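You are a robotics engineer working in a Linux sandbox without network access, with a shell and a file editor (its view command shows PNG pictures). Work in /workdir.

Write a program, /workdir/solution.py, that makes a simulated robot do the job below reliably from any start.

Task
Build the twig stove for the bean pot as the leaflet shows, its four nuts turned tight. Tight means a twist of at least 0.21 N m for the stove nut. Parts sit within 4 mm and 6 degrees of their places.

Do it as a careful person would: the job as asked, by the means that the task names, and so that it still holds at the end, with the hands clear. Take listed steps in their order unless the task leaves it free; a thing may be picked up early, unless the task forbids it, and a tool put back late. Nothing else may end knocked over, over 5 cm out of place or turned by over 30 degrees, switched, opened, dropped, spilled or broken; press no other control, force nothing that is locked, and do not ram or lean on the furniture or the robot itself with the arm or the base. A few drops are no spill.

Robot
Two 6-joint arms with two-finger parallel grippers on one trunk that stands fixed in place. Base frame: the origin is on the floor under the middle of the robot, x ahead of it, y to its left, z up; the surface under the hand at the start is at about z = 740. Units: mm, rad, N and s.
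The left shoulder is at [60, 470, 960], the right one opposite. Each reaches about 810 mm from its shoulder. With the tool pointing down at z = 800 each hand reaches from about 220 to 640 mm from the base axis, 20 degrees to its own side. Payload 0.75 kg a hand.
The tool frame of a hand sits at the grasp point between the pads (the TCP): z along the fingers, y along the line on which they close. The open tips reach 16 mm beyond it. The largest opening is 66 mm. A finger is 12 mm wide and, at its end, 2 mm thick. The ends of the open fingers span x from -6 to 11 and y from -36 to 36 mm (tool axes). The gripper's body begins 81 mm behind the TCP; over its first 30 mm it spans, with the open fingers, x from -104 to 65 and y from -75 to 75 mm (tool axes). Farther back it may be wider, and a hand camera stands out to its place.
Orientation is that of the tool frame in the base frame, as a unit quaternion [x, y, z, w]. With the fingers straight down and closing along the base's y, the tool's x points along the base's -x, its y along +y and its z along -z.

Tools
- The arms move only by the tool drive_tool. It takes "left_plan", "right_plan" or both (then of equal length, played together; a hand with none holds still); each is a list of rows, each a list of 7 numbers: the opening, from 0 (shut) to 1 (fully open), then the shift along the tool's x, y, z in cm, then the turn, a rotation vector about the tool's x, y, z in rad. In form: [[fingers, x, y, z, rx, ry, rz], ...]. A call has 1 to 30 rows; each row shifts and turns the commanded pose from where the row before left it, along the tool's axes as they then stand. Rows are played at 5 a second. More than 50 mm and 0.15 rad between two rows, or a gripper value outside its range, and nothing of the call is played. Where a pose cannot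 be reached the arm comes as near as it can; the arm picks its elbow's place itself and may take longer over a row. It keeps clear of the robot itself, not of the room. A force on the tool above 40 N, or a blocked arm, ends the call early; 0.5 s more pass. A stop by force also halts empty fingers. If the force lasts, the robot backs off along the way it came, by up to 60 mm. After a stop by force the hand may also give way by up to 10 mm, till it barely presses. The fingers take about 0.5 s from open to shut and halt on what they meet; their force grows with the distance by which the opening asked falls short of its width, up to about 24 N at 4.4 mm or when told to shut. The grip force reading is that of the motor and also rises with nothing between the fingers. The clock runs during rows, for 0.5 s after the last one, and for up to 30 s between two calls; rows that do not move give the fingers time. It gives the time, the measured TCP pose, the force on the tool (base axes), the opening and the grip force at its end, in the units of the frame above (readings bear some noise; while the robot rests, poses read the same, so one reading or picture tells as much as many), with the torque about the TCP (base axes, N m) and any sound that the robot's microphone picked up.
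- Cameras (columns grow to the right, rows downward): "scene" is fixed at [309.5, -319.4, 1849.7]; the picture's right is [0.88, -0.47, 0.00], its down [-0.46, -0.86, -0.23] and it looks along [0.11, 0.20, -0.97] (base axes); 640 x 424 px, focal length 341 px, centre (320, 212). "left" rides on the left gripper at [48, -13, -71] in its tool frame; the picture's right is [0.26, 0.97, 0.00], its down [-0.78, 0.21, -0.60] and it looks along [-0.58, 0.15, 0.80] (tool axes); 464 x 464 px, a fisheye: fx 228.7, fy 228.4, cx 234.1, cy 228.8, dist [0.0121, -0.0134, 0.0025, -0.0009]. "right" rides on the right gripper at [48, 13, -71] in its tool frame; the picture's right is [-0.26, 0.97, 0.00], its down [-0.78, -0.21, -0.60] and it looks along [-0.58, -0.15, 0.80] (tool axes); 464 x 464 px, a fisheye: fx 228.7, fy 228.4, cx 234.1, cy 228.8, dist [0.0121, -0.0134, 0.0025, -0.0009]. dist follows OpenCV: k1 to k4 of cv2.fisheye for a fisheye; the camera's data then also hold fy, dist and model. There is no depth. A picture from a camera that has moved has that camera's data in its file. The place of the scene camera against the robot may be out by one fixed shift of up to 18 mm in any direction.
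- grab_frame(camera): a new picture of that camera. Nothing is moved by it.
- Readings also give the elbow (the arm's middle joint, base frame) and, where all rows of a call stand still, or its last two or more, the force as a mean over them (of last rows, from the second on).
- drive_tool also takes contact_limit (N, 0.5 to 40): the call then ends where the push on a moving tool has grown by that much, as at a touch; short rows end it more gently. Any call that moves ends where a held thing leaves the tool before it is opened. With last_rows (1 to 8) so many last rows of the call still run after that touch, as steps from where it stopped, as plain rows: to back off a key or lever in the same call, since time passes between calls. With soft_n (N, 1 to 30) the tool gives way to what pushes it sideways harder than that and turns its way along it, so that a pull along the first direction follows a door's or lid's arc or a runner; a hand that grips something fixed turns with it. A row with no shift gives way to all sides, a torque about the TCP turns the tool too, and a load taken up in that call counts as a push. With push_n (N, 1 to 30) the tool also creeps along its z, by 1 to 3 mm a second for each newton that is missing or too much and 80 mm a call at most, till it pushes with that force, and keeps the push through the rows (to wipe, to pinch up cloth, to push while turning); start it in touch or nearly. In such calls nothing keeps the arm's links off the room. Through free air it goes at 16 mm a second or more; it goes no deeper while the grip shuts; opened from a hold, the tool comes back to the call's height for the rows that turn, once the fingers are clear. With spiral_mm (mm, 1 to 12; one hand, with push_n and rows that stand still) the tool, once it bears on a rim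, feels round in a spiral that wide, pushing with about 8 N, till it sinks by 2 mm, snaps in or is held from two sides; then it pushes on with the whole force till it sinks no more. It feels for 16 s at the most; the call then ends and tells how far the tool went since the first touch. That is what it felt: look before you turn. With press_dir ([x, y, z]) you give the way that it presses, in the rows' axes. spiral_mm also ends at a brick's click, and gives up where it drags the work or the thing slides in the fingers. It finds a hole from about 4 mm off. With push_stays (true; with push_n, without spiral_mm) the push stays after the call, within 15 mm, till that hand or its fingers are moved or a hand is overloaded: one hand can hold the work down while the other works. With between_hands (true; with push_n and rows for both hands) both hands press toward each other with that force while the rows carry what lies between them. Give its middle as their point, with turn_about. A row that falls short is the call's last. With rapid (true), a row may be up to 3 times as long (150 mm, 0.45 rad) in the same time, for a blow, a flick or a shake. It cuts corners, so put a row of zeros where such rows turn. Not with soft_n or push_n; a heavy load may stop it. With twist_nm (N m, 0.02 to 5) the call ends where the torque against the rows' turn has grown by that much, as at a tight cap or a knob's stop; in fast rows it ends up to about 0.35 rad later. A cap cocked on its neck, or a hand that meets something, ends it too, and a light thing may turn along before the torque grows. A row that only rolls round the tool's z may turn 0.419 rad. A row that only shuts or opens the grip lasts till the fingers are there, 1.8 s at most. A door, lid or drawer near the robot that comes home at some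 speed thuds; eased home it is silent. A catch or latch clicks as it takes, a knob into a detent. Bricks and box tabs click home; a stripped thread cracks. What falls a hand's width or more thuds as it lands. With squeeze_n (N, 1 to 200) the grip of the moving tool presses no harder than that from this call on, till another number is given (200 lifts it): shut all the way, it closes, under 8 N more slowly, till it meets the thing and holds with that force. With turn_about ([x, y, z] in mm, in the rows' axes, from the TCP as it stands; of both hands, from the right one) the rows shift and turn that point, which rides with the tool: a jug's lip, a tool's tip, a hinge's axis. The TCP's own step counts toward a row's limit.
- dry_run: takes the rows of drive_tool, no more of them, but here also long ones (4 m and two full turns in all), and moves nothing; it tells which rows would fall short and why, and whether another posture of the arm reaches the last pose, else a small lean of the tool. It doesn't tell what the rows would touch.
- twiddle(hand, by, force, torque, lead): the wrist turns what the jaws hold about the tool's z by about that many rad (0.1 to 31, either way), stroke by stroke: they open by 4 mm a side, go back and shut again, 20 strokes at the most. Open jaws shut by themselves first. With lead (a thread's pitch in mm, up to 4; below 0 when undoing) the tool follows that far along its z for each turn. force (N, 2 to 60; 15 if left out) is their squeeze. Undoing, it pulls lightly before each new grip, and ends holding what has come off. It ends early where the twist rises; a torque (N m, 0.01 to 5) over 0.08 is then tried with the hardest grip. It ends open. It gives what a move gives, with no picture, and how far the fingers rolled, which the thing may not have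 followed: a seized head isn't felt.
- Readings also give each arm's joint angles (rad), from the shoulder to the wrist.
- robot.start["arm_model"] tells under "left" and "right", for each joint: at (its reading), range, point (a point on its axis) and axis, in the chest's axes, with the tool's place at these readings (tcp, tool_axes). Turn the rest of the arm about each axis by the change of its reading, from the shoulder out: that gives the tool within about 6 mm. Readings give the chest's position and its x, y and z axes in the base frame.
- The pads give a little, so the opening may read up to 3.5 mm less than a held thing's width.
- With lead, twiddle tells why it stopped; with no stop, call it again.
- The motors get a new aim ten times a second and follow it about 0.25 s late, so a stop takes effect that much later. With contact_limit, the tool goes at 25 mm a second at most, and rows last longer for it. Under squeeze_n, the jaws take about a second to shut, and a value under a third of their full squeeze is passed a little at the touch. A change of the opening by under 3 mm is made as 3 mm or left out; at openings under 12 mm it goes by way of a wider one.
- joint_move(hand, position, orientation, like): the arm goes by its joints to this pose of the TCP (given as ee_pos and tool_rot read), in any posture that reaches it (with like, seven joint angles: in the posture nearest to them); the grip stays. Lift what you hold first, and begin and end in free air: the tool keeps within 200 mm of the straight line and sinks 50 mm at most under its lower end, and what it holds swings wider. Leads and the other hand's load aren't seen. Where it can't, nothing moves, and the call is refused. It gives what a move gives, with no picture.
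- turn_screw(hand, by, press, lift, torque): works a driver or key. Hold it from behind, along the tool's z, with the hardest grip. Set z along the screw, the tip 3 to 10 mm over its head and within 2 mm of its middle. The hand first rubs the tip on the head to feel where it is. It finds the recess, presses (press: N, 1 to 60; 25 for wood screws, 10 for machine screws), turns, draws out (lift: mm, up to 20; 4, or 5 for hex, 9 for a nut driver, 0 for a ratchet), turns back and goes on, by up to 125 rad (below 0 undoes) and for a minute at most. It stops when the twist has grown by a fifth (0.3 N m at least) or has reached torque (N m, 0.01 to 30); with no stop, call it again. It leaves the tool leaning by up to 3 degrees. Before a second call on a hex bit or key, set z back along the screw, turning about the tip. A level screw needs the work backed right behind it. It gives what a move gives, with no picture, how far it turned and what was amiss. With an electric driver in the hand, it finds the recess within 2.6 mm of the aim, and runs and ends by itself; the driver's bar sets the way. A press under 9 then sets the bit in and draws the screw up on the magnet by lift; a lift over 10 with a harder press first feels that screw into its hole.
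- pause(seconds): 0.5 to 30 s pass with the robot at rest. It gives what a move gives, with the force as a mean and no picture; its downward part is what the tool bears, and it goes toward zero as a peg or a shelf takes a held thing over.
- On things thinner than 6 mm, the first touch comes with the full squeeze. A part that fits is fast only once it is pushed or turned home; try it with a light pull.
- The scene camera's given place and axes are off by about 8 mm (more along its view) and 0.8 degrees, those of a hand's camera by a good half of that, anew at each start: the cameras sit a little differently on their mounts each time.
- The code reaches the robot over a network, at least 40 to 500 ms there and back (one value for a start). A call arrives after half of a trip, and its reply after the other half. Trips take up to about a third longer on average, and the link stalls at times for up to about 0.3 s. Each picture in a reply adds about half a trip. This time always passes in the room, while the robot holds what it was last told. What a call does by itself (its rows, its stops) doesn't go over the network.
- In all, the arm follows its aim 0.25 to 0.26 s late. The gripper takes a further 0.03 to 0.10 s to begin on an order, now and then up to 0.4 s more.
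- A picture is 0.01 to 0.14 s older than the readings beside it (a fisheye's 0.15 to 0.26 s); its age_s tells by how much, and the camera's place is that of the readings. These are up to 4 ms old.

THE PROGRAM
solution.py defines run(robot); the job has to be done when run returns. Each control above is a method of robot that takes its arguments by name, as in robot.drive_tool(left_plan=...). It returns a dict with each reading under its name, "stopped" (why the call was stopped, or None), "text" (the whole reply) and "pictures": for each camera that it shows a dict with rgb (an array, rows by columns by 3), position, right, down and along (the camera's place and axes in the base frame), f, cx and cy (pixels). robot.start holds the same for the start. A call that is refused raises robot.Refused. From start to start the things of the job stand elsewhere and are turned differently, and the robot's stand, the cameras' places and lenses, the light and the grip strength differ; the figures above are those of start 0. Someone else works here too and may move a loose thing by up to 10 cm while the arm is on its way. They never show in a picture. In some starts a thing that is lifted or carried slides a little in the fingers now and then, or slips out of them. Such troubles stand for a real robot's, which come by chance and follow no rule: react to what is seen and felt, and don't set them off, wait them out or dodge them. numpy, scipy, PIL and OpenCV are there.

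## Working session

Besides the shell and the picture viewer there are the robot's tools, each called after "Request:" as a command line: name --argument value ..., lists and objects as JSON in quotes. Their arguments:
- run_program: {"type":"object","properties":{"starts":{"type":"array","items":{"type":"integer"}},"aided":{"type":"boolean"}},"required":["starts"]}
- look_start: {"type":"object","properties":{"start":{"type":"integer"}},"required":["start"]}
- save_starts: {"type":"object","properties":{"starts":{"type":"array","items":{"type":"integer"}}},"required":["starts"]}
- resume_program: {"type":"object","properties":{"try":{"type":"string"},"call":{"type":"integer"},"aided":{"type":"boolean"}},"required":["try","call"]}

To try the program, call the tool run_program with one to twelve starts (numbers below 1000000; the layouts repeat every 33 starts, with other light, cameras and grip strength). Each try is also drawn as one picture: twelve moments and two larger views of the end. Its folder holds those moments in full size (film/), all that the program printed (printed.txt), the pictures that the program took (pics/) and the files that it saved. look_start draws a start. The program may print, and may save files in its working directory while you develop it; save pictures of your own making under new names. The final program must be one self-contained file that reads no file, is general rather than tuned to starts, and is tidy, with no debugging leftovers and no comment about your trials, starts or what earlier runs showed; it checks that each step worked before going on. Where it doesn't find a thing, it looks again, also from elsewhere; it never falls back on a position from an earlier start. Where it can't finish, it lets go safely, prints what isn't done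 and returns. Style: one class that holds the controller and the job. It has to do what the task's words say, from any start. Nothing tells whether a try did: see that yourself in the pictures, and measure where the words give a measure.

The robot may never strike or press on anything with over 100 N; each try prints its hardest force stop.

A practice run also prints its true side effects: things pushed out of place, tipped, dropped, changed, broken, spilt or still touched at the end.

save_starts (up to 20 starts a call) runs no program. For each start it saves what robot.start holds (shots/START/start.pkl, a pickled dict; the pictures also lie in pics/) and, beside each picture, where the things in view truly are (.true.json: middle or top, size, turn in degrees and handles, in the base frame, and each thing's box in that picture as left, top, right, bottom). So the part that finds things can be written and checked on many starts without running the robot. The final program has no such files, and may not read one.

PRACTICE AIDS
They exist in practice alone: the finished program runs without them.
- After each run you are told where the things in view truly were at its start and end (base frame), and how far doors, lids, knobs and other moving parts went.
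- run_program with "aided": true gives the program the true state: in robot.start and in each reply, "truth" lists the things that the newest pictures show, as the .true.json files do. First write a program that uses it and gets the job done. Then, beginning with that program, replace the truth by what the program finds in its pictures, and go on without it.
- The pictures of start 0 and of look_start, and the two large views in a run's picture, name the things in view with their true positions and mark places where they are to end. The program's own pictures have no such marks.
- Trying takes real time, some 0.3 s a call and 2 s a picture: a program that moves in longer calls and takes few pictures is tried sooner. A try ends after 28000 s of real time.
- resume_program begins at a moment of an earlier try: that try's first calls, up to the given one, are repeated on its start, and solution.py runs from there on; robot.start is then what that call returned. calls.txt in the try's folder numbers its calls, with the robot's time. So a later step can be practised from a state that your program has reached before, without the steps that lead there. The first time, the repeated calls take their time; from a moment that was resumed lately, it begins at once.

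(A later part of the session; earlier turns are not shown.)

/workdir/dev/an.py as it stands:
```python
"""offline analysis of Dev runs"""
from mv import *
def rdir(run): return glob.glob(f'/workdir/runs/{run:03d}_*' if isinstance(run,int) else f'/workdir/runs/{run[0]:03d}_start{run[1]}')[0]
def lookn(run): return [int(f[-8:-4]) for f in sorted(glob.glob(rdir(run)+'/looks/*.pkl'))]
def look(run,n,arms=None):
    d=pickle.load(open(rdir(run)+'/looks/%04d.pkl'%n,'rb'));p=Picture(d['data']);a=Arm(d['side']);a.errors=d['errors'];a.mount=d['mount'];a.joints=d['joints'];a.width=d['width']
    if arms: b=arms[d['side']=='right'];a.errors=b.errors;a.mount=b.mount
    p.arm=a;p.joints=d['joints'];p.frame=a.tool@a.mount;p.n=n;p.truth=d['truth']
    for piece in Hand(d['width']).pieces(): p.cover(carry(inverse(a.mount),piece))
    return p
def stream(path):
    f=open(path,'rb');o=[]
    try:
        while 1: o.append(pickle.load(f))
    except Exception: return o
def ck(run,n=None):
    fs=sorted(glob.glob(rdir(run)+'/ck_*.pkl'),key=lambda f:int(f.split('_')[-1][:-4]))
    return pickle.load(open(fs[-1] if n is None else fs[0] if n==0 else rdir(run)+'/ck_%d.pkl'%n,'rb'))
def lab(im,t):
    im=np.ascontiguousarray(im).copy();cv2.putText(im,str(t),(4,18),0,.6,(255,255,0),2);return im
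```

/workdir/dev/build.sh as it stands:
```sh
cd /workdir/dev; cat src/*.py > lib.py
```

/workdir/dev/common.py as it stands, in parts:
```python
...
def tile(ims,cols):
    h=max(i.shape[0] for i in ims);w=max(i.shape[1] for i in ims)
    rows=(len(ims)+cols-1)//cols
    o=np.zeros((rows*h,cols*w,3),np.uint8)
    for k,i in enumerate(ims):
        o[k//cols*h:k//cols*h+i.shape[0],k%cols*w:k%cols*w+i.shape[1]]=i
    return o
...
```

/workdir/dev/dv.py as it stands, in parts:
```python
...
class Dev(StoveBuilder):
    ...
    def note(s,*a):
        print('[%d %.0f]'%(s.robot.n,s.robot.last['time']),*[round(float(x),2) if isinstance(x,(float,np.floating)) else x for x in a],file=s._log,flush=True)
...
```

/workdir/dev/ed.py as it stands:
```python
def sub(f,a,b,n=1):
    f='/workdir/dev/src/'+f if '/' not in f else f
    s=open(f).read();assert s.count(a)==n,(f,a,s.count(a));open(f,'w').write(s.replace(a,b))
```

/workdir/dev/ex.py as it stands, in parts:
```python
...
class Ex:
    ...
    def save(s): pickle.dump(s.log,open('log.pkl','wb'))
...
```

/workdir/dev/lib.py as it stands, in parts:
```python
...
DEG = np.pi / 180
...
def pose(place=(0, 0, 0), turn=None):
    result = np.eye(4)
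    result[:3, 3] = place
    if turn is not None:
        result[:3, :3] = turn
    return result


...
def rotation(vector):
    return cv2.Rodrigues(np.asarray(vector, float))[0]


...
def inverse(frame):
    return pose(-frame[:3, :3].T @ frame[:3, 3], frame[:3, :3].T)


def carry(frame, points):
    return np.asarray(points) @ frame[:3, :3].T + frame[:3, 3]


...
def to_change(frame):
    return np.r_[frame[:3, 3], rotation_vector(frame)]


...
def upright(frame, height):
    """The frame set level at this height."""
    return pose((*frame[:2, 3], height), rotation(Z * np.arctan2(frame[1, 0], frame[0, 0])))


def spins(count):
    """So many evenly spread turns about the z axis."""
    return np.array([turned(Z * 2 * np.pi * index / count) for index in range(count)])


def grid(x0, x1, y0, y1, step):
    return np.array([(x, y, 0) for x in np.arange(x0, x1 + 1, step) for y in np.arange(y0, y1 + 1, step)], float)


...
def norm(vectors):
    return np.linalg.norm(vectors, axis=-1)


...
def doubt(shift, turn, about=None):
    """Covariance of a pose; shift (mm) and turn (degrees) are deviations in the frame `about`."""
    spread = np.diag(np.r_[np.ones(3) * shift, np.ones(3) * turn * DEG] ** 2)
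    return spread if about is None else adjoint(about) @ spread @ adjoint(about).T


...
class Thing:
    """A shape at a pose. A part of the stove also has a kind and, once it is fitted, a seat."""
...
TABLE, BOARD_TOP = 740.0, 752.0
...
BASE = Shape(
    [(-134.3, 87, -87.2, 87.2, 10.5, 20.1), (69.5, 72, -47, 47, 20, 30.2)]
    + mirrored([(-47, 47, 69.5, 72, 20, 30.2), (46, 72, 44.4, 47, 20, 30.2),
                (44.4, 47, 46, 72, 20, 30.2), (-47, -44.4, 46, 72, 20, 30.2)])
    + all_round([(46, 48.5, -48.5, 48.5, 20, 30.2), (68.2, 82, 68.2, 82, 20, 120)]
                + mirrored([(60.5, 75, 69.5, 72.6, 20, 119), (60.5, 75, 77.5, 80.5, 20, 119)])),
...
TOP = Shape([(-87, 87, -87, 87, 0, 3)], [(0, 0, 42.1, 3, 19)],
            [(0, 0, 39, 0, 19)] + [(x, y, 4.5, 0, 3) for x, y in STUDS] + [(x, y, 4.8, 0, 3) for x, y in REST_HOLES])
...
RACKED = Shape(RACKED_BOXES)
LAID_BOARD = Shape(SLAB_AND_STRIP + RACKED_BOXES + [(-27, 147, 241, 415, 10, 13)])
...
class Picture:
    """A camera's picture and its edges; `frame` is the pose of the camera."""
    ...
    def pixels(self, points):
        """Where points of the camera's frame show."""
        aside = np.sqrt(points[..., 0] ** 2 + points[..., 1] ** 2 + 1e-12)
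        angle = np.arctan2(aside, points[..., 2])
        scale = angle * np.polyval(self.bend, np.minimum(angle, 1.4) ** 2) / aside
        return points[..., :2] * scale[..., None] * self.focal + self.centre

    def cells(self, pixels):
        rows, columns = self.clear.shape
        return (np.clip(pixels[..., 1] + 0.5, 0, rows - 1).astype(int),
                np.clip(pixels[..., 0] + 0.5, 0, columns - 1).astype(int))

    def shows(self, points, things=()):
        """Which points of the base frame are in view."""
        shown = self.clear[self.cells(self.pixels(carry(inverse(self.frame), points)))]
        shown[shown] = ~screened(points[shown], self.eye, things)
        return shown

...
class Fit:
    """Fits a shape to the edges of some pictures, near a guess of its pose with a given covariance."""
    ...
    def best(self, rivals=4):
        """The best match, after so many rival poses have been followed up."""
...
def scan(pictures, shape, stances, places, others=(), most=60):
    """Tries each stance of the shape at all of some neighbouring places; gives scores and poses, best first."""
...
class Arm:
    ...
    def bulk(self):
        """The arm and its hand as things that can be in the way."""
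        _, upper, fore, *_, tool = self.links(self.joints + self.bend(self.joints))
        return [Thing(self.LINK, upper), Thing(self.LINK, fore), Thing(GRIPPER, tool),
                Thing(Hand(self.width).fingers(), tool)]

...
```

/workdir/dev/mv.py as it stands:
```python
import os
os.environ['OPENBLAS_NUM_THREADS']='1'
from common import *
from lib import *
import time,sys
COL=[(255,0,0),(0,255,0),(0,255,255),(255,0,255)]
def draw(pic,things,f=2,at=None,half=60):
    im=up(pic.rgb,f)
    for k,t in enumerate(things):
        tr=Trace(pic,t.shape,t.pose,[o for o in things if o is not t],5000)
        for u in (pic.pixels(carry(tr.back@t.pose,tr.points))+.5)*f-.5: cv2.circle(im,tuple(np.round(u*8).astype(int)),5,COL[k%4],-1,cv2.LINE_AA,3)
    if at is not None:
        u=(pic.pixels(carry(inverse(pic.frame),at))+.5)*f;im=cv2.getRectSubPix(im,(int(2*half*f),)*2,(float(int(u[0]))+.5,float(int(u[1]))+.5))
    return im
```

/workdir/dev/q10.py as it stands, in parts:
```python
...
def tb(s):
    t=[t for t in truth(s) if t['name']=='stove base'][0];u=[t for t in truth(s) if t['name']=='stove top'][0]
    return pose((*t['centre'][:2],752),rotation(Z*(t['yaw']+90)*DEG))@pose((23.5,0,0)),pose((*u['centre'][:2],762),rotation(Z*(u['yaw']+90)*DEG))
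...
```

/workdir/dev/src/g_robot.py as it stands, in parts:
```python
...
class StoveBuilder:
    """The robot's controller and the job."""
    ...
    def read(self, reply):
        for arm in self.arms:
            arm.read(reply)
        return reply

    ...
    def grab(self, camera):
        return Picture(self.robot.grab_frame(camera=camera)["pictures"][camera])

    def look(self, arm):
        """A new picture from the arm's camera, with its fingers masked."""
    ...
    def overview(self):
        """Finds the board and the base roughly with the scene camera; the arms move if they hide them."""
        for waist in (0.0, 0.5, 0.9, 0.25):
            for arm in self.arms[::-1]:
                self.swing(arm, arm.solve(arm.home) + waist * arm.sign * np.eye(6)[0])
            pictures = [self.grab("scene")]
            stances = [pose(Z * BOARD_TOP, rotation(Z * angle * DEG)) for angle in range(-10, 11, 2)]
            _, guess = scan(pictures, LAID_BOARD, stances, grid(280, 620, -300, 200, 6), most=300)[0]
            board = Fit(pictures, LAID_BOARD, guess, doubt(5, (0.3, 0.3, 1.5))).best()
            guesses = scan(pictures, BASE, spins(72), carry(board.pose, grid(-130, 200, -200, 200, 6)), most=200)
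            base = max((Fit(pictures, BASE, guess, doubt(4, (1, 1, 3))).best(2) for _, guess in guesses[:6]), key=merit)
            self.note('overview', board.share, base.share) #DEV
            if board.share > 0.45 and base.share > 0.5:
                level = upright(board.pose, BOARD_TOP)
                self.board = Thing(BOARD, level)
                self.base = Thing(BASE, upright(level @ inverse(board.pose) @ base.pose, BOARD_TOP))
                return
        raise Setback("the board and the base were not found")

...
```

Request:
run_program --starts '[56,57,58,59,60,61,62,63,64,65]' --aided true

```text
start 56: the program ran to its end; ended at 75 s after 39 calls; force stops 0; side effects: none; picture: runs/022_start56/film.png
truly, at the start (base frame, mm): stove base middle [519.0, -58.0, 821.0], turned -90.0 degrees; ash pan middle [577.0, 107.0, 763.0], turned -90.0 degrees; fire grate middle [452.0, 107.0, 766.0], turned -90.0 degrees; fire brick middle [562.0, -188.0, 795.0], turned 0.0 degrees; fire brick middle [562.0, -236.0, 795.0], turned 0.0 degrees; fire brick middle [562.0, -284.0, 795.0], turned 0.0 degrees; stove wall middle [557.0, -451.0, 801.0], turned 0.0 degrees; stove wall middle [557.0, -411.0, 801.0], turned 0.0 degrees; stove wall middle [557.0, -371.0, 801.0], turned 0.0 degrees; stove front middle [557.0, -331.0, 801.0], turned 0.0 degrees; stove top middle [542.0, 270.0, 771.0], turned -90.0 degrees; pot rest middle [451.0, -236.0, 774.0], turned 63.0 degrees; pot rest middle [356.0, -80.0, 774.0], turned -135.0 degrees; pot rest middle [350.0, -14.0, 774.0], turned 110.0 degrees; pot rest middle [429.0, -283.0, 774.0], turned -4.0 degrees; twig bar middle [342.0, -401.0, 770.0], turned 41.0 degrees
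truly, at the end (base frame, mm): stove base middle [519.0, -58.0, 821.0], turned -90.0 degrees; ash pan middle [577.0, 107.0, 763.0], turned -90.0 degrees; fire grate middle [452.0, 107.0, 766.0], turned -90.0 degrees; fire brick middle [562.0, -188.0, 795.0], turned 0.0 degrees; fire brick middle [562.0, -236.0, 795.0], turned 0.0 degrees; fire brick middle [562.0, -284.0, 795.0], turned 0.0 degrees; stove wall middle [557.0, -451.0, 801.0], turned 0.0 degrees; stove wall middle [557.0, -411.0, 801.0], turned 0.0 degrees; stove wall middle [557.0, -371.0, 801.0], turned 0.0 degrees; stove front middle [557.0, -331.0, 801.0], turned 0.0 degrees; stove top middle [542.0, 270.0, 771.0], turned -90.0 degrees; pot rest middle [451.0, -236.0, 774.0], turned 63.0 degrees; pot rest middle [356.0, -80.0, 774.0], turned -135.0 degrees; pot rest middle [350.0, -14.0, 774.0], turned 110.0 degrees; pot rest middle [429.0, -283.0, 774.0], turned -4.0 degrees; twig bar middle [342.0, -401.0, 770.0], turned 41.0 degrees
[39] calibrated 40 [3 4 5]

start 57: the program ran to its end; ended at 95 s after 39 calls; force stops 0; side effects: none; picture: runs/022_start57/film.png
truly, at the start (base frame, mm): stove base middle [419.0, -95.0, 821.0], turned -90.0 degrees; ash pan middle [478.0, 70.0, 763.0], turned -90.0 degrees; fire grate middle [353.0, 70.0, 766.0], turned -90.0 degrees; fire brick middle [463.0, -225.0, 795.0], turned 0.0 degrees; fire brick middle [463.0, -273.0, 795.0], turned 0.0 degrees; fire brick middle [463.0, -321.0, 795.0], turned 0.0 degrees; stove wall middle [459.0, -488.0, 801.0], turned 0.0 degrees; stove wall middle [459.0, -448.0, 801.0], turned 0.0 degrees; stove wall middle [459.0, -408.0, 801.0], turned 0.0 degrees; stove front middle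 [458.0, -368.0, 801.0], turned 0.0 degrees; stove top middle [442.0, 233.0, 771.0], turned -90.0 degrees; pot rest middle [263.0, -155.0, 774.0], turned -165.0 degrees; pot rest middle [252.0, -422.0, 774.0], turned 135.0 degrees; pot rest middle [210.0, -196.0, 762.0], turned 43.0 degrees; pot rest middle [380.0, -563.0, 762.0], turned -13.0 degrees; twig bar middle [341.0, -347.0, 770.0], turned -107.0 degrees
truly, at the end (base frame, mm): stove base middle [419.0, -95.0, 821.0], turned -90.0 degrees; ash pan middle [478.0, 70.0, 763.0], turned -90.0 degrees; fire grate middle [353.0, 70.0, 766.0], turned -90.0 degrees; fire brick middle [463.0, -225.0, 795.0], turned 0.0 degrees; fire brick middle [463.0, -273.0, 795.0], turned 0.0 degrees; fire brick middle [463.0, -321.0, 795.0], turned 0.0 degrees; stove wall middle [459.0, -488.0, 801.0], turned 0.0 degrees; stove wall middle [459.0, -448.0, 801.0], turned 0.0 degrees; stove wall middle [459.0, -408.0, 801.0], turned 0.0 degrees; stove front middle [458.0, -368.0, 801.0], turned 0.0 degrees; stove top middle [442.0, 233.0, 771.0], turned -90.0 degrees; pot rest middle [263.0, -155.0, 774.0], turned -165.0 degrees; pot rest middle [252.0, -422.0, 774.0], turned 135.0 degrees; pot rest middle [210.0, -196.0, 762.0], turned 43.0 degrees; pot rest middle [380.0, -563.0, 762.0], turned -13.0 degrees; twig bar middle [341.0, -347.0, 770.0], turned -107.0 degrees
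[39] calibrated 39 [5 5 5]

start 58: the program ran to its end; ended at 85 s after 38 calls; force stops 0; side effects: none; picture: runs/022_start58/film.png
truly, at the start (base frame, mm): stove base middle [458.0, -53.0, 821.0], turned -90.0 degrees; ash pan middle [545.0, 109.0, 763.0], turned 0.0 degrees; fire grate middle [390.0, 111.0, 766.0], turned -90.0 degrees; fire brick middle [502.0, -183.0, 795.0], turned 0.0 degrees; fire brick middle [502.0, -231.0, 795.0], turned 0.0 degrees; fire brick middle [503.0, -279.0, 795.0], turned 0.0 degrees; stove wall middle [499.0, -446.0, 801.0], turned 0.0 degrees; stove wall middle [498.0, -406.0, 801.0], turned 0.0 degrees; stove wall middle [498.0, -366.0, 801.0], turned 0.0 degrees; stove front middle [498.0, -326.0, 801.0], turned 0.0 degrees; stove top middle [479.0, 275.0, 771.0], turned -90.0 degrees; pot rest middle [408.0, -419.0, 774.0], turned -11.0 degrees; pot rest middle [254.0, -326.0, 762.0], turned -179.0 degrees; pot rest middle [313.0, -438.0, 774.0], turned 47.0 degrees; pot rest middle [402.0, -249.0, 762.0], turned 103.0 degrees; twig bar middle [296.0, -286.0, 770.0], turned 92.0 degrees
truly, at the end (base frame, mm): stove base middle [458.0, -53.0, 821.0], turned -90.0 degrees; ash pan middle [545.0, 109.0, 763.0], turned 0.0 degrees; fire grate middle [390.0, 111.0, 766.0], turned -90.0 degrees; fire brick middle [502.0, -183.0, 795.0], turned 0.0 degrees; fire brick middle [502.0, -231.0, 795.0], turned 0.0 degrees; fire brick middle [503.0, -279.0, 795.0], turned 0.0 degrees; stove wall middle [499.0, -446.0, 801.0], turned 0.0 degrees; stove wall middle [498.0, -406.0, 801.0], turned 0.0 degrees; stove wall middle [498.0, -366.0, 801.0], turned 0.0 degrees; stove front middle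 [498.0, -326.0, 801.0], turned 0.0 degrees; stove top middle [479.0, 275.0, 771.0], turned -90.0 degrees; pot rest middle [408.0, -419.0, 774.0], turned -11.0 degrees; pot rest middle [254.0, -326.0, 762.0], turned -179.0 degrees; pot rest middle [313.0, -438.0, 774.0], turned 47.0 degrees; pot rest middle [402.0, -249.0, 762.0], turned 103.0 degrees; twig bar middle [296.0, -286.0, 770.0], turned 92.0 degrees
[38] calibrated 43 [ 4  5 13]

start 59: the program ran to its end; ended at 76 s after 38 calls; force stops 0; side effects: none; picture: runs/022_start59/film.png
truly, at the start (base frame, mm): stove base middle [469.0, -8.0, 821.0], turned -90.0 degrees; ash pan middle [543.0, 155.0, 763.0], turned -23.0 degrees; fire grate middle [402.0, 157.0, 766.0], turned -90.0 degrees; fire brick middle [512.0, -138.0, 795.0], turned 0.0 degrees; fire brick middle [512.0, -186.0, 795.0], turned 0.0 degrees; fire brick middle [512.0, -234.0, 795.0], turned 0.0 degrees; stove wall middle [507.0, -401.0, 801.0], turned 0.0 degrees; stove wall middle [507.0, -361.0, 801.0], turned 0.0 degrees; stove wall middle [507.0, -321.0, 801.0], turned 0.0 degrees; stove front middle [507.0, -281.0, 801.0], turned 0.0 degrees; stove top middle [492.0, 320.0, 771.0], turned -90.0 degrees; pot rest middle [277.0, -241.0, 774.0], turned 178.0 degrees; pot rest middle [403.0, -224.0, 774.0], turned 51.0 degrees; pot rest middle [329.0, -108.0, 774.0], turned 19.0 degrees; pot rest middle [319.0, -440.0, 762.0], turned -106.0 degrees; twig bar middle [307.0, -188.0, 770.0], turned -54.0 degrees
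truly, at the end (base frame, mm): stove base middle [469.0, -8.0, 821.0], turned -90.0 degrees; ash pan middle [543.0, 155.0, 763.0], turned -23.0 degrees; fire grate middle [402.0, 157.0, 766.0], turned -90.0 degrees; fire brick middle [512.0, -138.0, 795.0], turned 0.0 degrees; fire brick middle [512.0, -186.0, 795.0], turned 0.0 degrees; fire brick middle [512.0, -234.0, 795.0], turned 0.0 degrees; stove wall middle [507.0, -401.0, 801.0], turned 0.0 degrees; stove wall middle [507.0, -361.0, 801.0], turned 0.0 degrees; stove wall middle [507.0, -321.0, 801.0], turned 0.0 degrees; stove front middle [507.0, -281.0, 801.0], turned 0.0 degrees; stove top middle [492.0, 320.0, 771.0], turned -90.0 degrees; pot rest middle [277.0, -241.0, 774.0], turned 178.0 degrees; pot rest middle [403.0, -224.0, 774.0], turned 51.0 degrees; pot rest middle [329.0, -108.0, 774.0], turned 19.0 degrees; pot rest middle [319.0, -440.0, 762.0], turned -106.0 degrees; twig bar middle [307.0, -188.0, 770.0], turned -54.0 degrees
[38] calibrated 38 [5 6 9]

start 60: the program ran to its end; ended at 69 s after 38 calls; force stops 0; side effects: none; picture: runs/022_start60/film.png
truly, at the start (base frame, mm): stove base middle [418.0, -58.0, 821.0], turned -90.0 degrees; ash pan middle [477.0, 107.0, 763.0], turned -90.0 degrees; fire grate middle [352.0, 107.0, 766.0], turned -90.0 degrees; fire brick middle [462.0, -188.0, 795.0], turned 0.0 degrees; fire brick middle [462.0, -236.0, 795.0], turned 0.0 degrees; fire brick middle [462.0, -284.0, 795.0], turned 0.0 degrees; stove wall middle [457.0, -451.0, 801.0], turned 0.0 degrees; stove wall middle [457.0, -411.0, 801.0], turned 0.0 degrees; stove wall middle [457.0, -371.0, 801.0], turned 0.0 degrees; stove front middle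 [457.0, -331.0, 801.0], turned 0.0 degrees; stove top middle [442.0, 270.0, 771.0], turned -90.0 degrees; pot rest middle [353.0, -462.0, 774.0], turned -126.0 degrees; pot rest middle [243.0, -301.0, 774.0], turned -125.0 degrees; pot rest middle [298.0, -194.0, 777.0], turned 102.0 degrees; pot rest middle [209.0, -26.0, 762.0], turned 35.0 degrees; twig bar middle [234.0, -448.0, 758.0], turned -10.0 degrees
truly, at the end (base frame, mm): stove base middle [418.0, -58.0, 821.0], turned -90.0 degrees; ash pan middle [477.0, 107.0, 763.0], turned -90.0 degrees; fire grate middle [352.0, 107.0, 766.0], turned -90.0 degrees; fire brick middle [462.0, -188.0, 795.0], turned 0.0 degrees; fire brick middle [462.0, -236.0, 795.0], turned 0.0 degrees; fire brick middle [462.0, -284.0, 795.0], turned 0.0 degrees; stove wall middle [457.0, -451.0, 801.0], turned 0.0 degrees; stove wall middle [457.0, -411.0, 801.0], turned 0.0 degrees; stove wall middle [457.0, -371.0, 801.0], turned 0.0 degrees; stove front middle [457.0, -331.0, 801.0], turned 0.0 degrees; stove top middle [442.0, 270.0, 771.0], turned -90.0 degrees; pot rest middle [353.0, -462.0, 774.0], turned -126.0 degrees; pot rest middle [243.0, -301.0, 774.0], turned -125.0 degrees; pot rest middle [298.0, -194.0, 777.0], turned 102.0 degrees; pot rest middle [209.0, -26.0, 762.0], turned 35.0 degrees; twig bar middle [234.0, -448.0, 758.0], turned -10.0 degrees
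[38] calibrated 38 [2 2 4]

start 61: the program ran to its end; ended at 84 s after 38 calls; force stops 0; side effects: none; picture: runs/022_start61/film.png
truly, at the start (base frame, mm): stove base middle [558.0, 21.0, 821.0], turned -92.0 degrees; ash pan middle [621.0, 184.0, 763.0], turned -92.0 degrees; fire grate middle [496.0, 187.0, 766.0], turned -92.0 degrees; fire brick middle [598.0, -111.0, 795.0], turned -2.0 degrees; fire brick middle [596.0, -159.0, 795.0], turned -2.0 degrees; fire brick middle [595.0, -207.0, 795.0], turned -2.0 degrees; stove wall middle [585.0, -373.0, 801.0], turned -2.0 degrees; stove wall middle [586.0, -333.0, 801.0], turned -2.0 degrees; stove wall middle [587.0, -293.0, 801.0], turned -2.0 degrees; stove front middle [589.0, -253.0, 801.0], turned -2.0 degrees; stove top middle [591.0, 348.0, 771.0], turned -92.0 degrees; pot rest middle [516.0, -137.0, 774.0], turned -151.0 degrees; pot rest middle [396.0, -2.0, 774.0], turned -82.0 degrees; pot rest middle [666.0, -121.0, 774.0], turned 162.0 degrees; pot rest middle [471.0, -320.0, 774.0], turned 63.0 degrees; twig bar middle [521.0, -402.0, 770.0], turned -11.0 degrees
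truly, at the end (base frame, mm): stove base middle [558.0, 21.0, 821.0], turned -92.0 degrees; ash pan middle [621.0, 184.0, 763.0], turned -92.0 degrees; fire grate middle [496.0, 187.0, 766.0], turned -92.0 degrees; fire brick middle [598.0, -111.0, 795.0], turned -2.0 degrees; fire brick middle [596.0, -159.0, 795.0], turned -2.0 degrees; fire brick middle [595.0, -207.0, 795.0], turned -2.0 degrees; stove wall middle [585.0, -373.0, 801.0], turned -2.0 degrees; stove wall middle [586.0, -333.0, 801.0], turned -2.0 degrees; stove wall middle [587.0, -293.0, 801.0], turned -2.0 degrees; stove front middle [589.0, -253.0, 801.0], turned -2.0 degrees; stove top middle [591.0, 348.0, 771.0], turned -92.0 degrees; pot rest middle [516.0, -137.0, 774.0], turned -151.0 degrees; pot rest middle [396.0, -2.0, 774.0], turned -82.0 degrees; pot rest middle [666.0, -121.0, 774.0], turned 162.0 degrees; pot rest middle [471.0, -320.0, 774.0], turned 63.0 degrees; twig bar middle [521.0, -402.0, 770.0], turned -11.0 degrees
[38] calibrated 34 [ 6  7 14]

start 62: the program ran to its end; ended at 73 s after 39 calls; force stops 0; side effects: none; picture: runs/022_start62/film.png
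truly, at the start (base frame, mm): stove base middle [519.0, -13.0, 821.0], turned -90.0 degrees; ash pan middle [578.0, 152.0, 763.0], turned -90.0 degrees; fire grate middle [400.0, 162.0, 766.0], turned -165.0 degrees; fire brick middle [562.0, -143.0, 795.0], turned 0.0 degrees; fire brick middle [562.0, -191.0, 795.0], turned 0.0 degrees; fire brick middle [562.0, -239.0, 795.0], turned 0.0 degrees; stove wall middle [556.0, -406.0, 801.0], turned 0.0 degrees; stove wall middle [556.0, -366.0, 801.0], turned 0.0 degrees; stove wall middle [556.0, -326.0, 801.0], turned 0.0 degrees; stove front middle [556.0, -286.0, 801.0], turned 0.0 degrees; stove top middle [544.0, 315.0, 771.0], turned -90.0 degrees; pot rest middle [430.0, -164.0, 774.0], turned 171.0 degrees; pot rest middle [336.0, -204.0, 774.0], turned 129.0 degrees; pot rest middle [330.0, -334.0, 774.0], turned -91.0 degrees; pot rest middle [670.0, -247.0, 750.0], turned 103.0 degrees; twig bar middle [322.0, -401.0, 764.0], turned -142.0 degrees
truly, at the end (base frame, mm): stove base middle [519.0, -13.0, 821.0], turned -90.0 degrees; ash pan middle [578.0, 152.0, 763.0], turned -90.0 degrees; fire grate middle [400.0, 162.0, 766.0], turned -165.0 degrees; fire brick middle [562.0, -143.0, 795.0], turned 0.0 degrees; fire brick middle [562.0, -191.0, 795.0], turned 0.0 degrees; fire brick middle [562.0, -239.0, 795.0], turned 0.0 degrees; stove wall middle [556.0, -406.0, 801.0], turned 0.0 degrees; stove wall middle [556.0, -366.0, 801.0], turned 0.0 degrees; stove wall middle [556.0, -326.0, 801.0], turned 0.0 degrees; stove front middle [556.0, -286.0, 801.0], turned 0.0 degrees; stove top middle [544.0, 315.0, 771.0], turned -90.0 degrees; pot rest middle [430.0, -164.0, 774.0], turned 171.0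 degrees; pot rest middle [336.0, -204.0, 774.0], turned 129.0 degrees; pot rest middle [330.0, -334.0, 774.0], turned -91.0 degrees; pot rest middle [670.0, -247.0, 750.0], turned 103.0 degrees; twig bar middle [322.0, -401.0, 764.0], turned -142.0 degrees
[39] calibrated 36 [4 4 4]

start 63: the program crashed; ended at 23 s after 12 calls; force stops 0; side effects: none; picture: runs/022_start63/film.png
truly, at the start (base frame, mm): stove base middle [419.0, -58.0, 821.0], turned -90.0 degrees; ash pan middle [477.0, 107.0, 763.0], turned -90.0 degrees; fire grate middle [352.0, 107.0, 766.0], turned -90.0 degrees; fire brick middle [462.0, -188.0, 795.0], turned 0.0 degrees; fire brick middle [462.0, -236.0, 795.0], turned 0.0 degrees; fire brick middle [462.0, -284.0, 795.0], turned 0.0 degrees; stove wall middle [457.0, -451.0, 801.0], turned 0.0 degrees; stove wall middle [457.0, -411.0, 801.0], turned 0.0 degrees; stove wall middle [457.0, -371.0, 801.0], turned 0.0 degrees; stove front middle [457.0, -331.0, 801.0], turned 0.0 degrees; stove top middle [442.0, 270.0, 771.0], turned -90.0 degrees; pot rest middle [493.0, -489.0, 762.0], turned -40.0 degrees; pot rest middle [284.0, -75.0, 774.0], turned 91.0 degrees; pot rest middle [341.0, -499.0, 762.0], turned 109.0 degrees; twig bar middle [211.0, -402.0, 758.0], turned 89.0 degrees; stove nut middle [313.0, 391.0, 747.0], turned -115.0 degrees
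truly, at the end (base frame, mm): stove base middle [419.0, -58.0, 821.0], turned -90.0 degrees; ash pan middle [477.0, 107.0, 763.0], turned -90.0 degrees; fire grate middle [352.0, 107.0, 766.0], turned -90.0 degrees; fire brick middle [462.0, -188.0, 795.0], turned 0.0 degrees; fire brick middle [462.0, -236.0, 795.0], turned 0.0 degrees; fire brick middle [462.0, -284.0, 795.0], turned 0.0 degrees; stove wall middle [457.0, -451.0, 801.0], turned 0.0 degrees; stove wall middle [457.0, -411.0, 801.0], turned 0.0 degrees; stove wall middle [457.0, -371.0, 801.0], turned 0.0 degrees; stove front middle [457.0, -331.0, 801.0], turned 0.0 degrees; stove top middle [442.0, 270.0, 771.0], turned -90.0 degrees; pot rest middle [493.0, -489.0, 762.0], turned -40.0 degrees; pot rest middle [284.0, -75.0, 774.0], turned 91.0 degrees; pot rest middle [341.0, -499.0, 762.0], turned 109.0 degrees; twig bar middle [211.0, -402.0, 758.0], turned 89.0 degrees; stove nut middle [313.0, 391.0, 747.0], turned -115.0 degrees
Traceback (most recent call last):
  File "solution.py", line 5, in run
    b=Dev(robot);b.get_bearings();b.checkpoint('calibrated')
                 ~~~~~~~~~~~~~~^^
  File "/workdir/dev/lib.py", line 1096, in get_bearings
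    self.overview()
    ~~~~~~~~~~~~~^^
  File "/workdir/dev/lib.py", line 1056, in overview
    raise Setback("the board and the base were not found")
lib.Setback: the board and the base were not found

start 64: the program ran to its end; ended at 75 s after 37 calls; force stops 0; side effects: none; picture: runs/022_start64/film.png
truly, at the start (base frame, mm): stove base middle [513.0, -49.0, 821.0], turned -92.0 degrees; ash pan middle [578.0, 113.0, 763.0], turned -92.0 degrees; fire grate middle [453.0, 118.0, 766.0], turned -92.0 degrees; fire brick middle [552.0, -181.0, 795.0], turned -2.0 degrees; fire brick middle [550.0, -229.0, 795.0], turned -2.0 degrees; fire brick middle [548.0, -277.0, 795.0], turned -2.0 degrees; stove wall middle [536.0, -443.0, 801.0], turned -2.0 degrees; stove wall middle [538.0, -403.0, 801.0], turned -2.0 degrees; stove wall middle [539.0, -363.0, 801.0], turned -2.0 degrees; stove front middle [541.0, -323.0, 801.0], turned -2.0 degrees; stove top middle [550.0, 278.0, 771.0], turned -92.0 degrees; pot rest middle [632.0, -398.0, 762.0], turned -41.0 degrees; pot rest middle [424.0, -468.0, 774.0], turned -71.0 degrees; pot rest middle [310.0, -446.0, 774.0], turned 85.0 degrees; pot rest middle [328.0, -278.0, 774.0], turned -85.0 degrees; twig bar middle [331.0, -391.0, 770.0], turned 99.0 degrees
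truly, at the end (base frame, mm): stove base middle [513.0, -49.0, 821.0], turned -92.0 degrees; ash pan middle [578.0, 113.0, 763.0], turned -92.0 degrees; fire grate middle [453.0, 118.0, 766.0], turned -92.0 degrees; fire brick middle [552.0, -181.0, 795.0], turned -2.0 degrees; fire brick middle [550.0, -229.0, 795.0], turned -2.0 degrees; fire brick middle [548.0, -277.0, 795.0], turned -2.0 degrees; stove wall middle [536.0, -443.0, 801.0], turned -2.0 degrees; stove wall middle [538.0, -403.0, 801.0], turned -2.0 degrees; stove wall middle [539.0, -363.0, 801.0], turned -2.0 degrees; stove front middle [541.0, -323.0, 801.0], turned -2.0 degrees; stove top middle [550.0, 278.0, 771.0], turned -92.0 degrees; pot rest middle [632.0, -398.0, 762.0], turned -41.0 degrees; pot rest middle [424.0, -468.0, 774.0], turned -71.0 degrees; pot rest middle [310.0, -446.0, 774.0], turned 85.0 degrees; pot rest middle [328.0, -278.0, 774.0], turned -85.0 degrees; twig bar middle [331.0, -391.0, 770.0], turned 99.0 degrees
[37] calibrated 42 [3 6 6]

start 65: the program ran to its end; ended at 86 s after 38 calls; force stops 0; side effects: none; picture: runs/022_start65/film.png
truly, at the start (base frame, mm): stove base middle [416.0, -6.0, 821.0], turned -92.0 degrees; ash pan middle [480.0, 157.0, 763.0], turned -92.0 degrees; fire grate middle [355.0, 161.0, 766.0], turned -92.0 degrees; fire brick middle [455.0, -138.0, 795.0], turned -2.0 degrees; fire brick middle [453.0, -186.0, 795.0], turned -2.0 degrees; fire brick middle [451.0, -234.0, 795.0], turned -2.0 degrees; stove wall middle [441.0, -400.0, 801.0], turned -2.0 degrees; stove wall middle [442.0, -360.0, 801.0], turned -2.0 degrees; stove wall middle [443.0, -320.0, 801.0], turned -2.0 degrees; stove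 front middle [445.0, -280.0, 801.0], turned -2.0 degrees; stove top middle [450.0, 321.0, 771.0], turned -92.0 degrees; pot rest middle [257.0, -437.0, 762.0], turned 121.0 degrees; pot rest middle [250.0, -140.0, 774.0], turned 143.0 degrees; pot rest middle [318.0, -161.0, 774.0], turned -70.0 degrees; pot rest middle [315.0, -361.0, 774.0], turned 138.0 degrees; twig bar middle [230.0, -233.0, 770.0], turned -81.0 degrees
truly, at the end (base frame, mm): stove base middle [416.0, -6.0, 821.0], turned -92.0 degrees; ash pan middle [480.0, 157.0, 763.0], turned -92.0 degrees; fire grate middle [355.0, 161.0, 766.0], turned -92.0 degrees; fire brick middle [455.0, -138.0, 795.0], turned -2.0 degrees; fire brick middle [453.0, -186.0, 795.0], turned -2.0 degrees; fire brick middle [451.0, -234.0, 795.0], turned -2.0 degrees; stove wall middle [441.0, -400.0, 801.0], turned -2.0 degrees; stove wall middle [442.0, -360.0, 801.0], turned -2.0 degrees; stove wall middle [443.0, -320.0, 801.0], turned -2.0 degrees; stove front middle [445.0, -280.0, 801.0], turned -2.0 degrees; stove top middle [450.0, 321.0, 771.0], turned -92.0 degrees; pot rest middle [257.0, -437.0, 762.0], turned 121.0 degrees; pot rest middle [250.0, -140.0, 774.0], turned 143.0 degrees; pot rest middle [318.0, -161.0, 774.0], turned -70.0 degrees; pot rest middle [315.0, -361.0, 774.0], turned 138.0 degrees; twig bar middle [230.0, -233.0, 770.0], turned -81.0 degrees
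[38] calibrated 38 [3 6 9]
```

```bash
cd /workdir/dev; grep -h overview ../runs/02[012]_*/log.txt | awk '{printf "%s/%s ", $4,$5}'; echo; for s in 021_start48 021_start51 021_start55 022_start63; do grep -h overview ../runs/$s/log.txt | tr '\n' ' '; echo; done; ls ../runs/022_start63/pics; cat ../runs/022_start63/pics/*3_scene.json | head -c 600; python3 - <<'E'
from an import *
ims=[]
for r in ((21,48),(21,51),(21,55),(22,63)):
    f=sorted(glob.glob(rdir(r)+'/pics/*scene.*g'));print(f[:3]);ims.append(lab(cv2.imread(f[1] if '000' in f[0] else f[0])[...,::-1],r))
save('a.png',tile(ims,2))
E
```

```text
0.84/0.7 0.77/0.76 0.75/0.65 0.79/0.65 0.85/0.7 0.73/0.7 0.78/0.77 0.74/0.68 0.76/0.64 0.83/0.69 0.74/0.67 0.81/0.72 0.75/0.65 0.78/0.78 0.57/0.65 0.74/0.72 0.55/0.38 0.56/0.47 0.58/0.67 0.83/0.69 0.77/0.72 0.62/0.34 0.54/0.42 0.67/0.61 0.72/0.66 0.73/0.68 0.75/0.64 0.83/0.72 0.8/0.69 0.69/0.62 0.76/0.69 0.77/0.71 0.77/0.68 0.71/0.67 0.75/0.72 0.28/0.58 0.29/0.63 0.3/0.58 0.28/0.6 0.78/0.62 0.8/0.71 
[3 4] overview 0.55 0.38 [6 9] overview 0.56 0.47 [9 14] overview 0.58 0.67 
[3 4] overview 0.62 0.34 [6 8] overview 0.54 0.42 [9 12] overview 0.67 0.61 
[3 4] overview 0.83 0.72 
[3 4] overview 0.28 0.58 [6 10] overview 0.29 0.63 [9 16] overview 0.3 0.58 [12 22] overview 0.28 0.6 
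000_left.json
000_left.png
000_right.json
000_right.png
000_scene.json
000_scene.png
003_scene.json
003_scene.png
007_scene.json
007_scene.png
011_scene.json
011_scene.png
015_scene.json
015_scene.png
{"position": [-259.8, -604.6, 1253.3], "right": [0.5625, -0.8268, 0.0], "down": [-0.3486, -0.2371, -0.9068], "along": [0.7497, 0.5101, -0.4216], "f": 568.0, "cx": 320.0, "cy": 212.0, "age_s": 0.031}['/workdir/runs/021_start48/pics/000_scene.png', '/workdir/runs/021_start48/pics/003_scene.png', '/workdir/runs/021_start48/pics/007_scene.png']
['/workdir/runs/021_start51/pics/000_scene.png', '/workdir/runs/021_start51/pics/003_scene.png', '/workdir/runs/021_start51/pics/006_scene.png']
['/workdir/runs/021_start55/pics/000_scene.png', '/workdir/runs/021_start55/pics/003_scene.png']
['/workdir/runs/022_start63/pics/000_scene.png', '/workdir/runs/022_start63/pics/003_scene.png', '/workdir/runs/022_start63/pics/007_scene.png']
```

View /workdir/view/a.png

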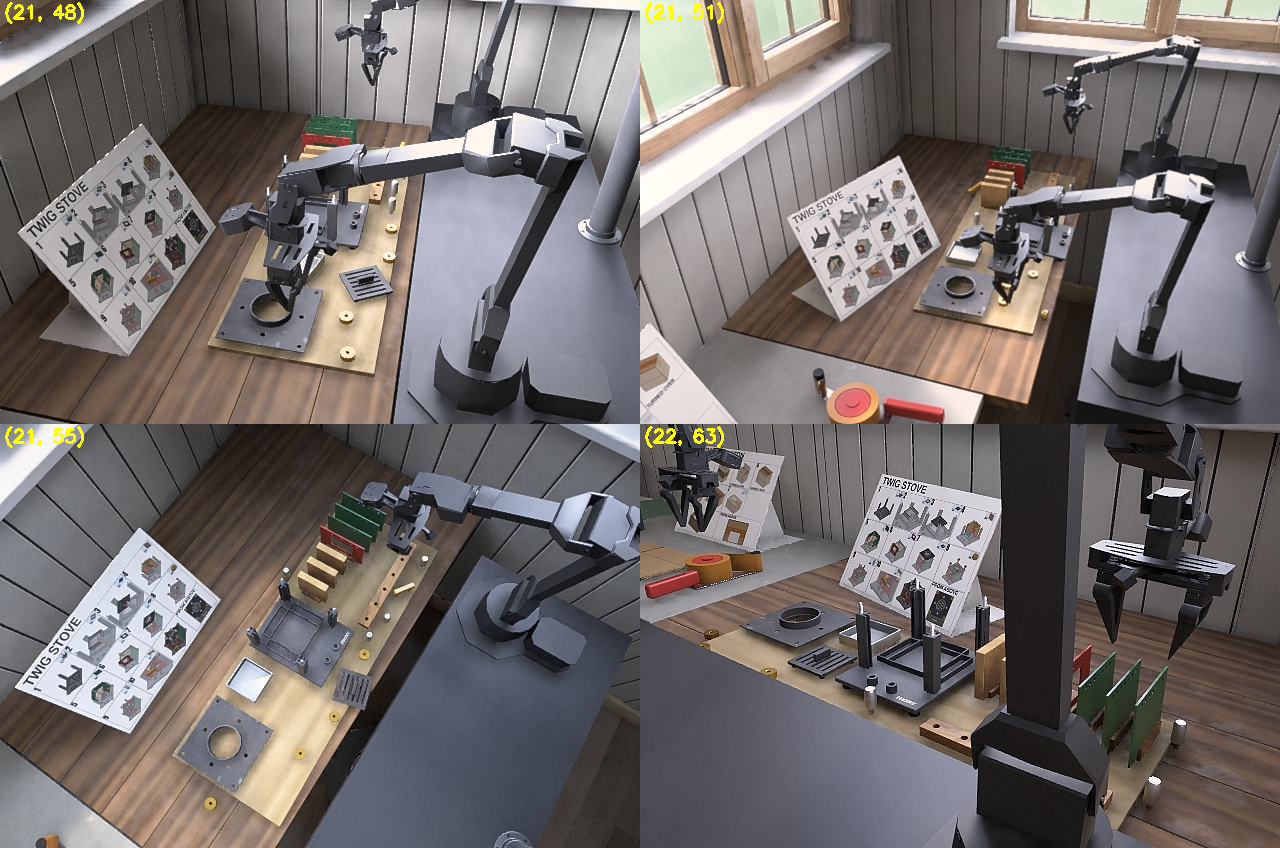

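```bash
cd /workdir/dev; cat >> an.py <<'E'
def surveys():
    o={}
    for d in sorted(glob.glob('/workdir/runs/*/ck_*.pkl')):
        r,s=d.split('/')[-2].split('_start')
        if 19<=int(r)<=23: o[int(s)]=(int(r),int(s))
    return [o[k] for k in sorted(o)]
def filepic(f):
    d=json.load(open(f[:-4]+'.json'));d['rgb']=cv2.imread(f)[...,::-1];return Picture(d)
E
cat > q13.py <<'E'
from q10 import *
from multiprocessing import Pool
def one(r):
    B,T=tb(r[1]%33);K=T@pose((-60,-328,-10));out=str(r[1])
    for k in (0,1):
        p=filepic(sorted(glob.glob(rdir(r)+'/pics/*scene.png'))[k]);st=stream(rdir(r)+'/moves.pkl')[2*k][1];others=[Thing(STAND,pose())]
        for side,x in zip(('left','right'),st): a=Arm(side);a.joints=x[1];others+=a.bulk()
        stances=[pose(Z*752,rotation(Z*a*DEG)) for a in range(-10,11,2)]
        b=max((Fit([p],LAID_BOARD,g,doubt(5,(.3,.3,1.5)),others).best() for _,g in scan([p],LAID_BOARD,stances,grid(280,620,-300,200,6),most=300)[:3]),key=merit)
        gs=scan([p],BASE,spins(72),carry(b.pose,grid(-130,200,-200,200,6)),most=200)
        m=max((Fit([p],BASE,g,doubt(4,(1,1,3)),others).best(2) for _,g in gs[:6]),key=merit)
        e=to_change(inverse(K)@b.pose);e2=to_change(inverse(inverse(K)@B)@inverse(b.pose)@m.pose)
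        out+=' | %.2f %4d %2d %4.1f  %.2f %4d %3d %4d'%(b.share,b.length,norm(e[:2]),e[5]*57,m.share,m.length*norm(p.eye-B[:3,3])/p.focal[0],norm(e2[:2]),e2[5]*57)
    return out
print('\n'.join(Pool(2).map(one,surveys()+[(22,63)])))
E
time python3 q13.py
```

```text
33 | 0.86 1691 16 -0.6  0.73 2563   1    0 | 0.84 2698 16 -0.6  0.70 5108   1    0
34 | 0.78 2998 19 -0.2  0.73 3867   0    0 | 0.77 3858 19 -0.2  0.76 4443   0    0
35 | 0.75 1909 17  0.0  0.65 4418   2    0 | 0.75 3521 16  0.1  0.65 4688   2    0
36 | 0.84 2137  6 -0.2  0.67 4333   1    0 | 0.79 3331  5 -0.2  0.65 4583   2    0
37 | 0.78 3898 13 -0.1  0.69 3035   0    0 | 0.79 4330 13 -0.2  0.70 4482   0    0
38 | 0.85 2906  8  0.3  0.69 1656   0    0 | 0.85 3388  7  0.3  0.70 4801   1    0
39 | 0.75 3236 13  0.1  0.70 3030   0    0 | 0.74 4089 13  0.1  0.70 4714   0    0
40 | 0.81 3016  7  0.5  0.74 2446   0    0 | 0.78 4369  7  0.5  0.78 4659   0    0
41 | 0.74 2114  4 -0.0  0.71 2585   1    0 | 0.74 3466  4 -0.1  0.68 4820   1    0
42 | 0.76 2553  7 -0.4  0.62 3179   1    0 | 0.76 2882  8 -0.4  0.64 4854   0    0
43 | 0.82 3433 20 -0.1  0.68 1917   0    0 | 0.83 3798 20 -0.1  0.69 4456   0    0
44 | 0.76 2206 11 -0.1  0.66 1852   3    0 | 0.74 3189 11 -0.1  0.67 4701   4    0
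45 | 0.79 3624 17 -0.2  0.62 1787   0    0 | 0.81 3943 17 -0.2  0.72 4288   1    0
46 | 0.73 2222 19 -0.2  0.65 3578   3    0 | 0.75 2037 21 -0.0  0.64 5211   1    0
47 | 0.80 2567 32 -0.3  0.61 1690   4    1 | 0.82 2556 32 -0.2  0.72 4713   3    0
48 | 0.80 2869  3 -0.0  0.66 5335   3    0 | 0.77 1837  3 -0.0  0.64  630   7    0
49 | 0.83 2211 15  0.1  0.67 1940   1    0 | 0.83 2561 14  0.0  0.69 4870   3    0
50 | 0.78 2829  1  0.2  0.71 3087   1    0 | 0.78 3140  1  0.2  0.72 4774   2    0
51 | 0.69 2076 25 -0.4  0.67 5212  12    0 | 0.69 1777 26 -0.4  0.61  943  32    1
52 | 0.72 2472 19  0.3  0.66 1514   2    0 | 0.72 2913 19  0.3  0.66 4750   2    0
53 | 0.82 2208 17  0.0  0.68 5224   1    0 | 0.79 2238 16  0.1  0.68 5271   1    0
54 | 0.77 2003 21 -0.6  0.64 2904   2    0 | 0.75 3384 20 -0.6  0.64 4525   1    0
55 | 0.84 2345 18  0.1  0.71 3675   3    0 | 0.84 2707 18  0.0  0.72 4630   3    0
56 | 0.79 2430 15  0.0  0.67 4430   0    0 | 0.80 3858 15  0.0  0.69 4768   0    0
57 | 0.79 2215 22 -0.4  0.53 2145   3    3 | 0.78 1928 22 -0.4  0.63 5255   1    0
58 | 0.78 3089 27  0.0  0.65 2031   3    0 | 0.76 4072 27  0.0  0.69 4523   2    0
59 | 0.78 2996 14 -0.2  0.69 1822   0    0 | 0.77 3966 14 -0.2  0.71 4796   0    0
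60 | 0.80 2059  9 -1.2  0.66 4893   2    0 | 0.79 2742  9 -1.2  0.68 4918   1    0
61 | 0.74 2361 17 -0.0  0.67 4609   2    0 | 0.71 3754 17 -0.1  0.67 4558   2    0
62 | 0.76 2191 37 -0.1  0.69 3343   2    0 | 0.76 3007 37 -0.1  0.74 4671   1    0
64 | 0.76 2128 19 -0.5  0.59 4446   1    0 | 0.79 2808 19 -0.5  0.60 4797   0    0
65 | 0.80 3060 26 -0.2  0.65 2982   2    0 | 0.80 3860 26 -0.2  0.71 4665   1    0
63 | 0.36 2671 239 -1.6  0.64 5245 219    0 | 0.65 1341 17 -1.2  0.64 5191   4    0
real	1m6.986s
user	1m59.220s
sys	0m2.306s
```

```bash
cd /workdir/dev; python3 - <<'E'
from ed import sub
s=open('src/g_robot.py').read()
a=s.index('            pictures = [self.grab("scene")]');b=s.index('                level = upright(board.pose')
s=s[:a]+'''            scene, robot = self.grab("scene"), self.fixtures + self.left.bulk() + self.right.bulk()
            stances = [pose(Z * BOARD_TOP, rotation(Z * angle * DEG)) for angle in range(-10, 11, 2)]
            guesses = scan([scene], LAID_BOARD, stances, grid(280, 620, -300, 200, 6), most=300)[:3]
            board = max((Fit([scene], LAID_BOARD, guess, doubt(5, (0.3, 0.3, 1.5)), robot[1:]).best()
                         for _, guess in guesses), key=merit)
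            guesses = scan([scene], BASE, spins(72), carry(board.pose, grid(-130, 200, -200, 200, 6)), most=200)[:6]
            base = max((Fit([scene], BASE, guess, doubt(4, (1, 1, 3)), robot[1:]).best(2)
                        for _, guess in guesses), key=merit)
            in_view = base.length * norm(scene.eye - base.pose[:3, 3]) / scene.focal[0]
            self.note('overview', board.share, base.share, in_view) #DEV
            if min(board.share, base.share) > 0.5 and in_view > 1500:
'''+s[b:]
open('src/g_robot.py','w').write(s)
E
sh build.sh
cat >> an.py <<'E'
def survey(r):
    c=ck(r);b=StoveBuilder.__new__(StoveBuilder);b.__dict__.update(c);b.note=b.say=lambda *a:None
    return b,[look(r,n,b.arms) for n in lookn(r)]
def truths(r):
    seen={}
    for n,k,kw,rep in stream(rdir(r)+'/replies.pkl'):
        for t in rep.get('truth') or []:
            if not any(u['name']==t['name'] and norm(np.subtract(u['centre'],t['centre']))<6 for u in seen.values()): seen[len(seen)]=t
    return list(seen.values())
E
cat > q14.py <<'E'
from an import *
ims=[]
for r in [x for x in surveys() if x[1] in map(int,sys.argv[1:])]:
    b,ps=survey(r);K=b.board.pose;known=[b.base,b.board,Thing(RACKED,K),Thing(TOP,K@pose((60,328,10))),b.fixtures[1]]
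    g=grid(-220,230,-490,490,4);shape=(len(np.unique(g[:,0])),-1);on=(abs(g[:,0])<160)&(abs(g[:,1])<425);g[:,2]=-12*~on
    t=time.time();best=0;col=[]
    maps=[]
    for p in ps:
        d=norm(p.shade-np.log(cv2.medianBlur(p.rgb,61)+60.).astype(np.float32));maps.append(cv2.GaussianBlur(d**2/(d**2+.15**2),(0,0),3))
    for h in (9,29):
        pts=carry(K,g+h*Z);S=0;N=0
        for p,m in zip(ps,maps):
            w=(norm(pts-p.eye)<380);w[w]=p.shows(pts[w],known);c=p.cells(p.pixels(carry(inverse(p.frame),pts)));S=S+w*np.log(m[c]+.05);N=N+w
            if h==9: col.append(np.where(w[:,None],p.rgb[c],np.nan))
        best=np.maximum(best,np.exp((S+np.log(.1)*.7)/(N+.7)))
    print(r,time.time()-t,sum(t['name']=='stove nut' for t in truths(r)))
    f=lambda a:up(np.ascontiguousarray(a.reshape(*shape,3)[::-1,::-1]).astype(np.uint8),2)
    ims+=[lab(f(np.nan_to_num(np.nanmedian(col,0))),r[1]),f(np.repeat(np.clip(best*330,0,255)[:,None],3,1)),f(np.repeat(np.clip(N*40,0,255)[:,None],3,1))]
save('a.png',tile(ims,3))
E
python3 q14.py 33 35 36 44 54 2>&1 | grep -v -i warn
```

```text
  ims+=[lab(f(np.nan_to_num(np.nanmedian(col,0))),r[1]),f(np.repeat(np.clip(best*330,0,255)[:,None],3,1)),f(np.repeat(np.clip(N*40,0,255)[:,None],3,1))]
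(20, 33) 0.504650354385376 1
(21, 35) 0.4835653305053711 0
(20, 36) 0.5114803314208984 0
(20, 44) 0.5189406871795654 0
(21, 54) 0.4809131622314453 0
```

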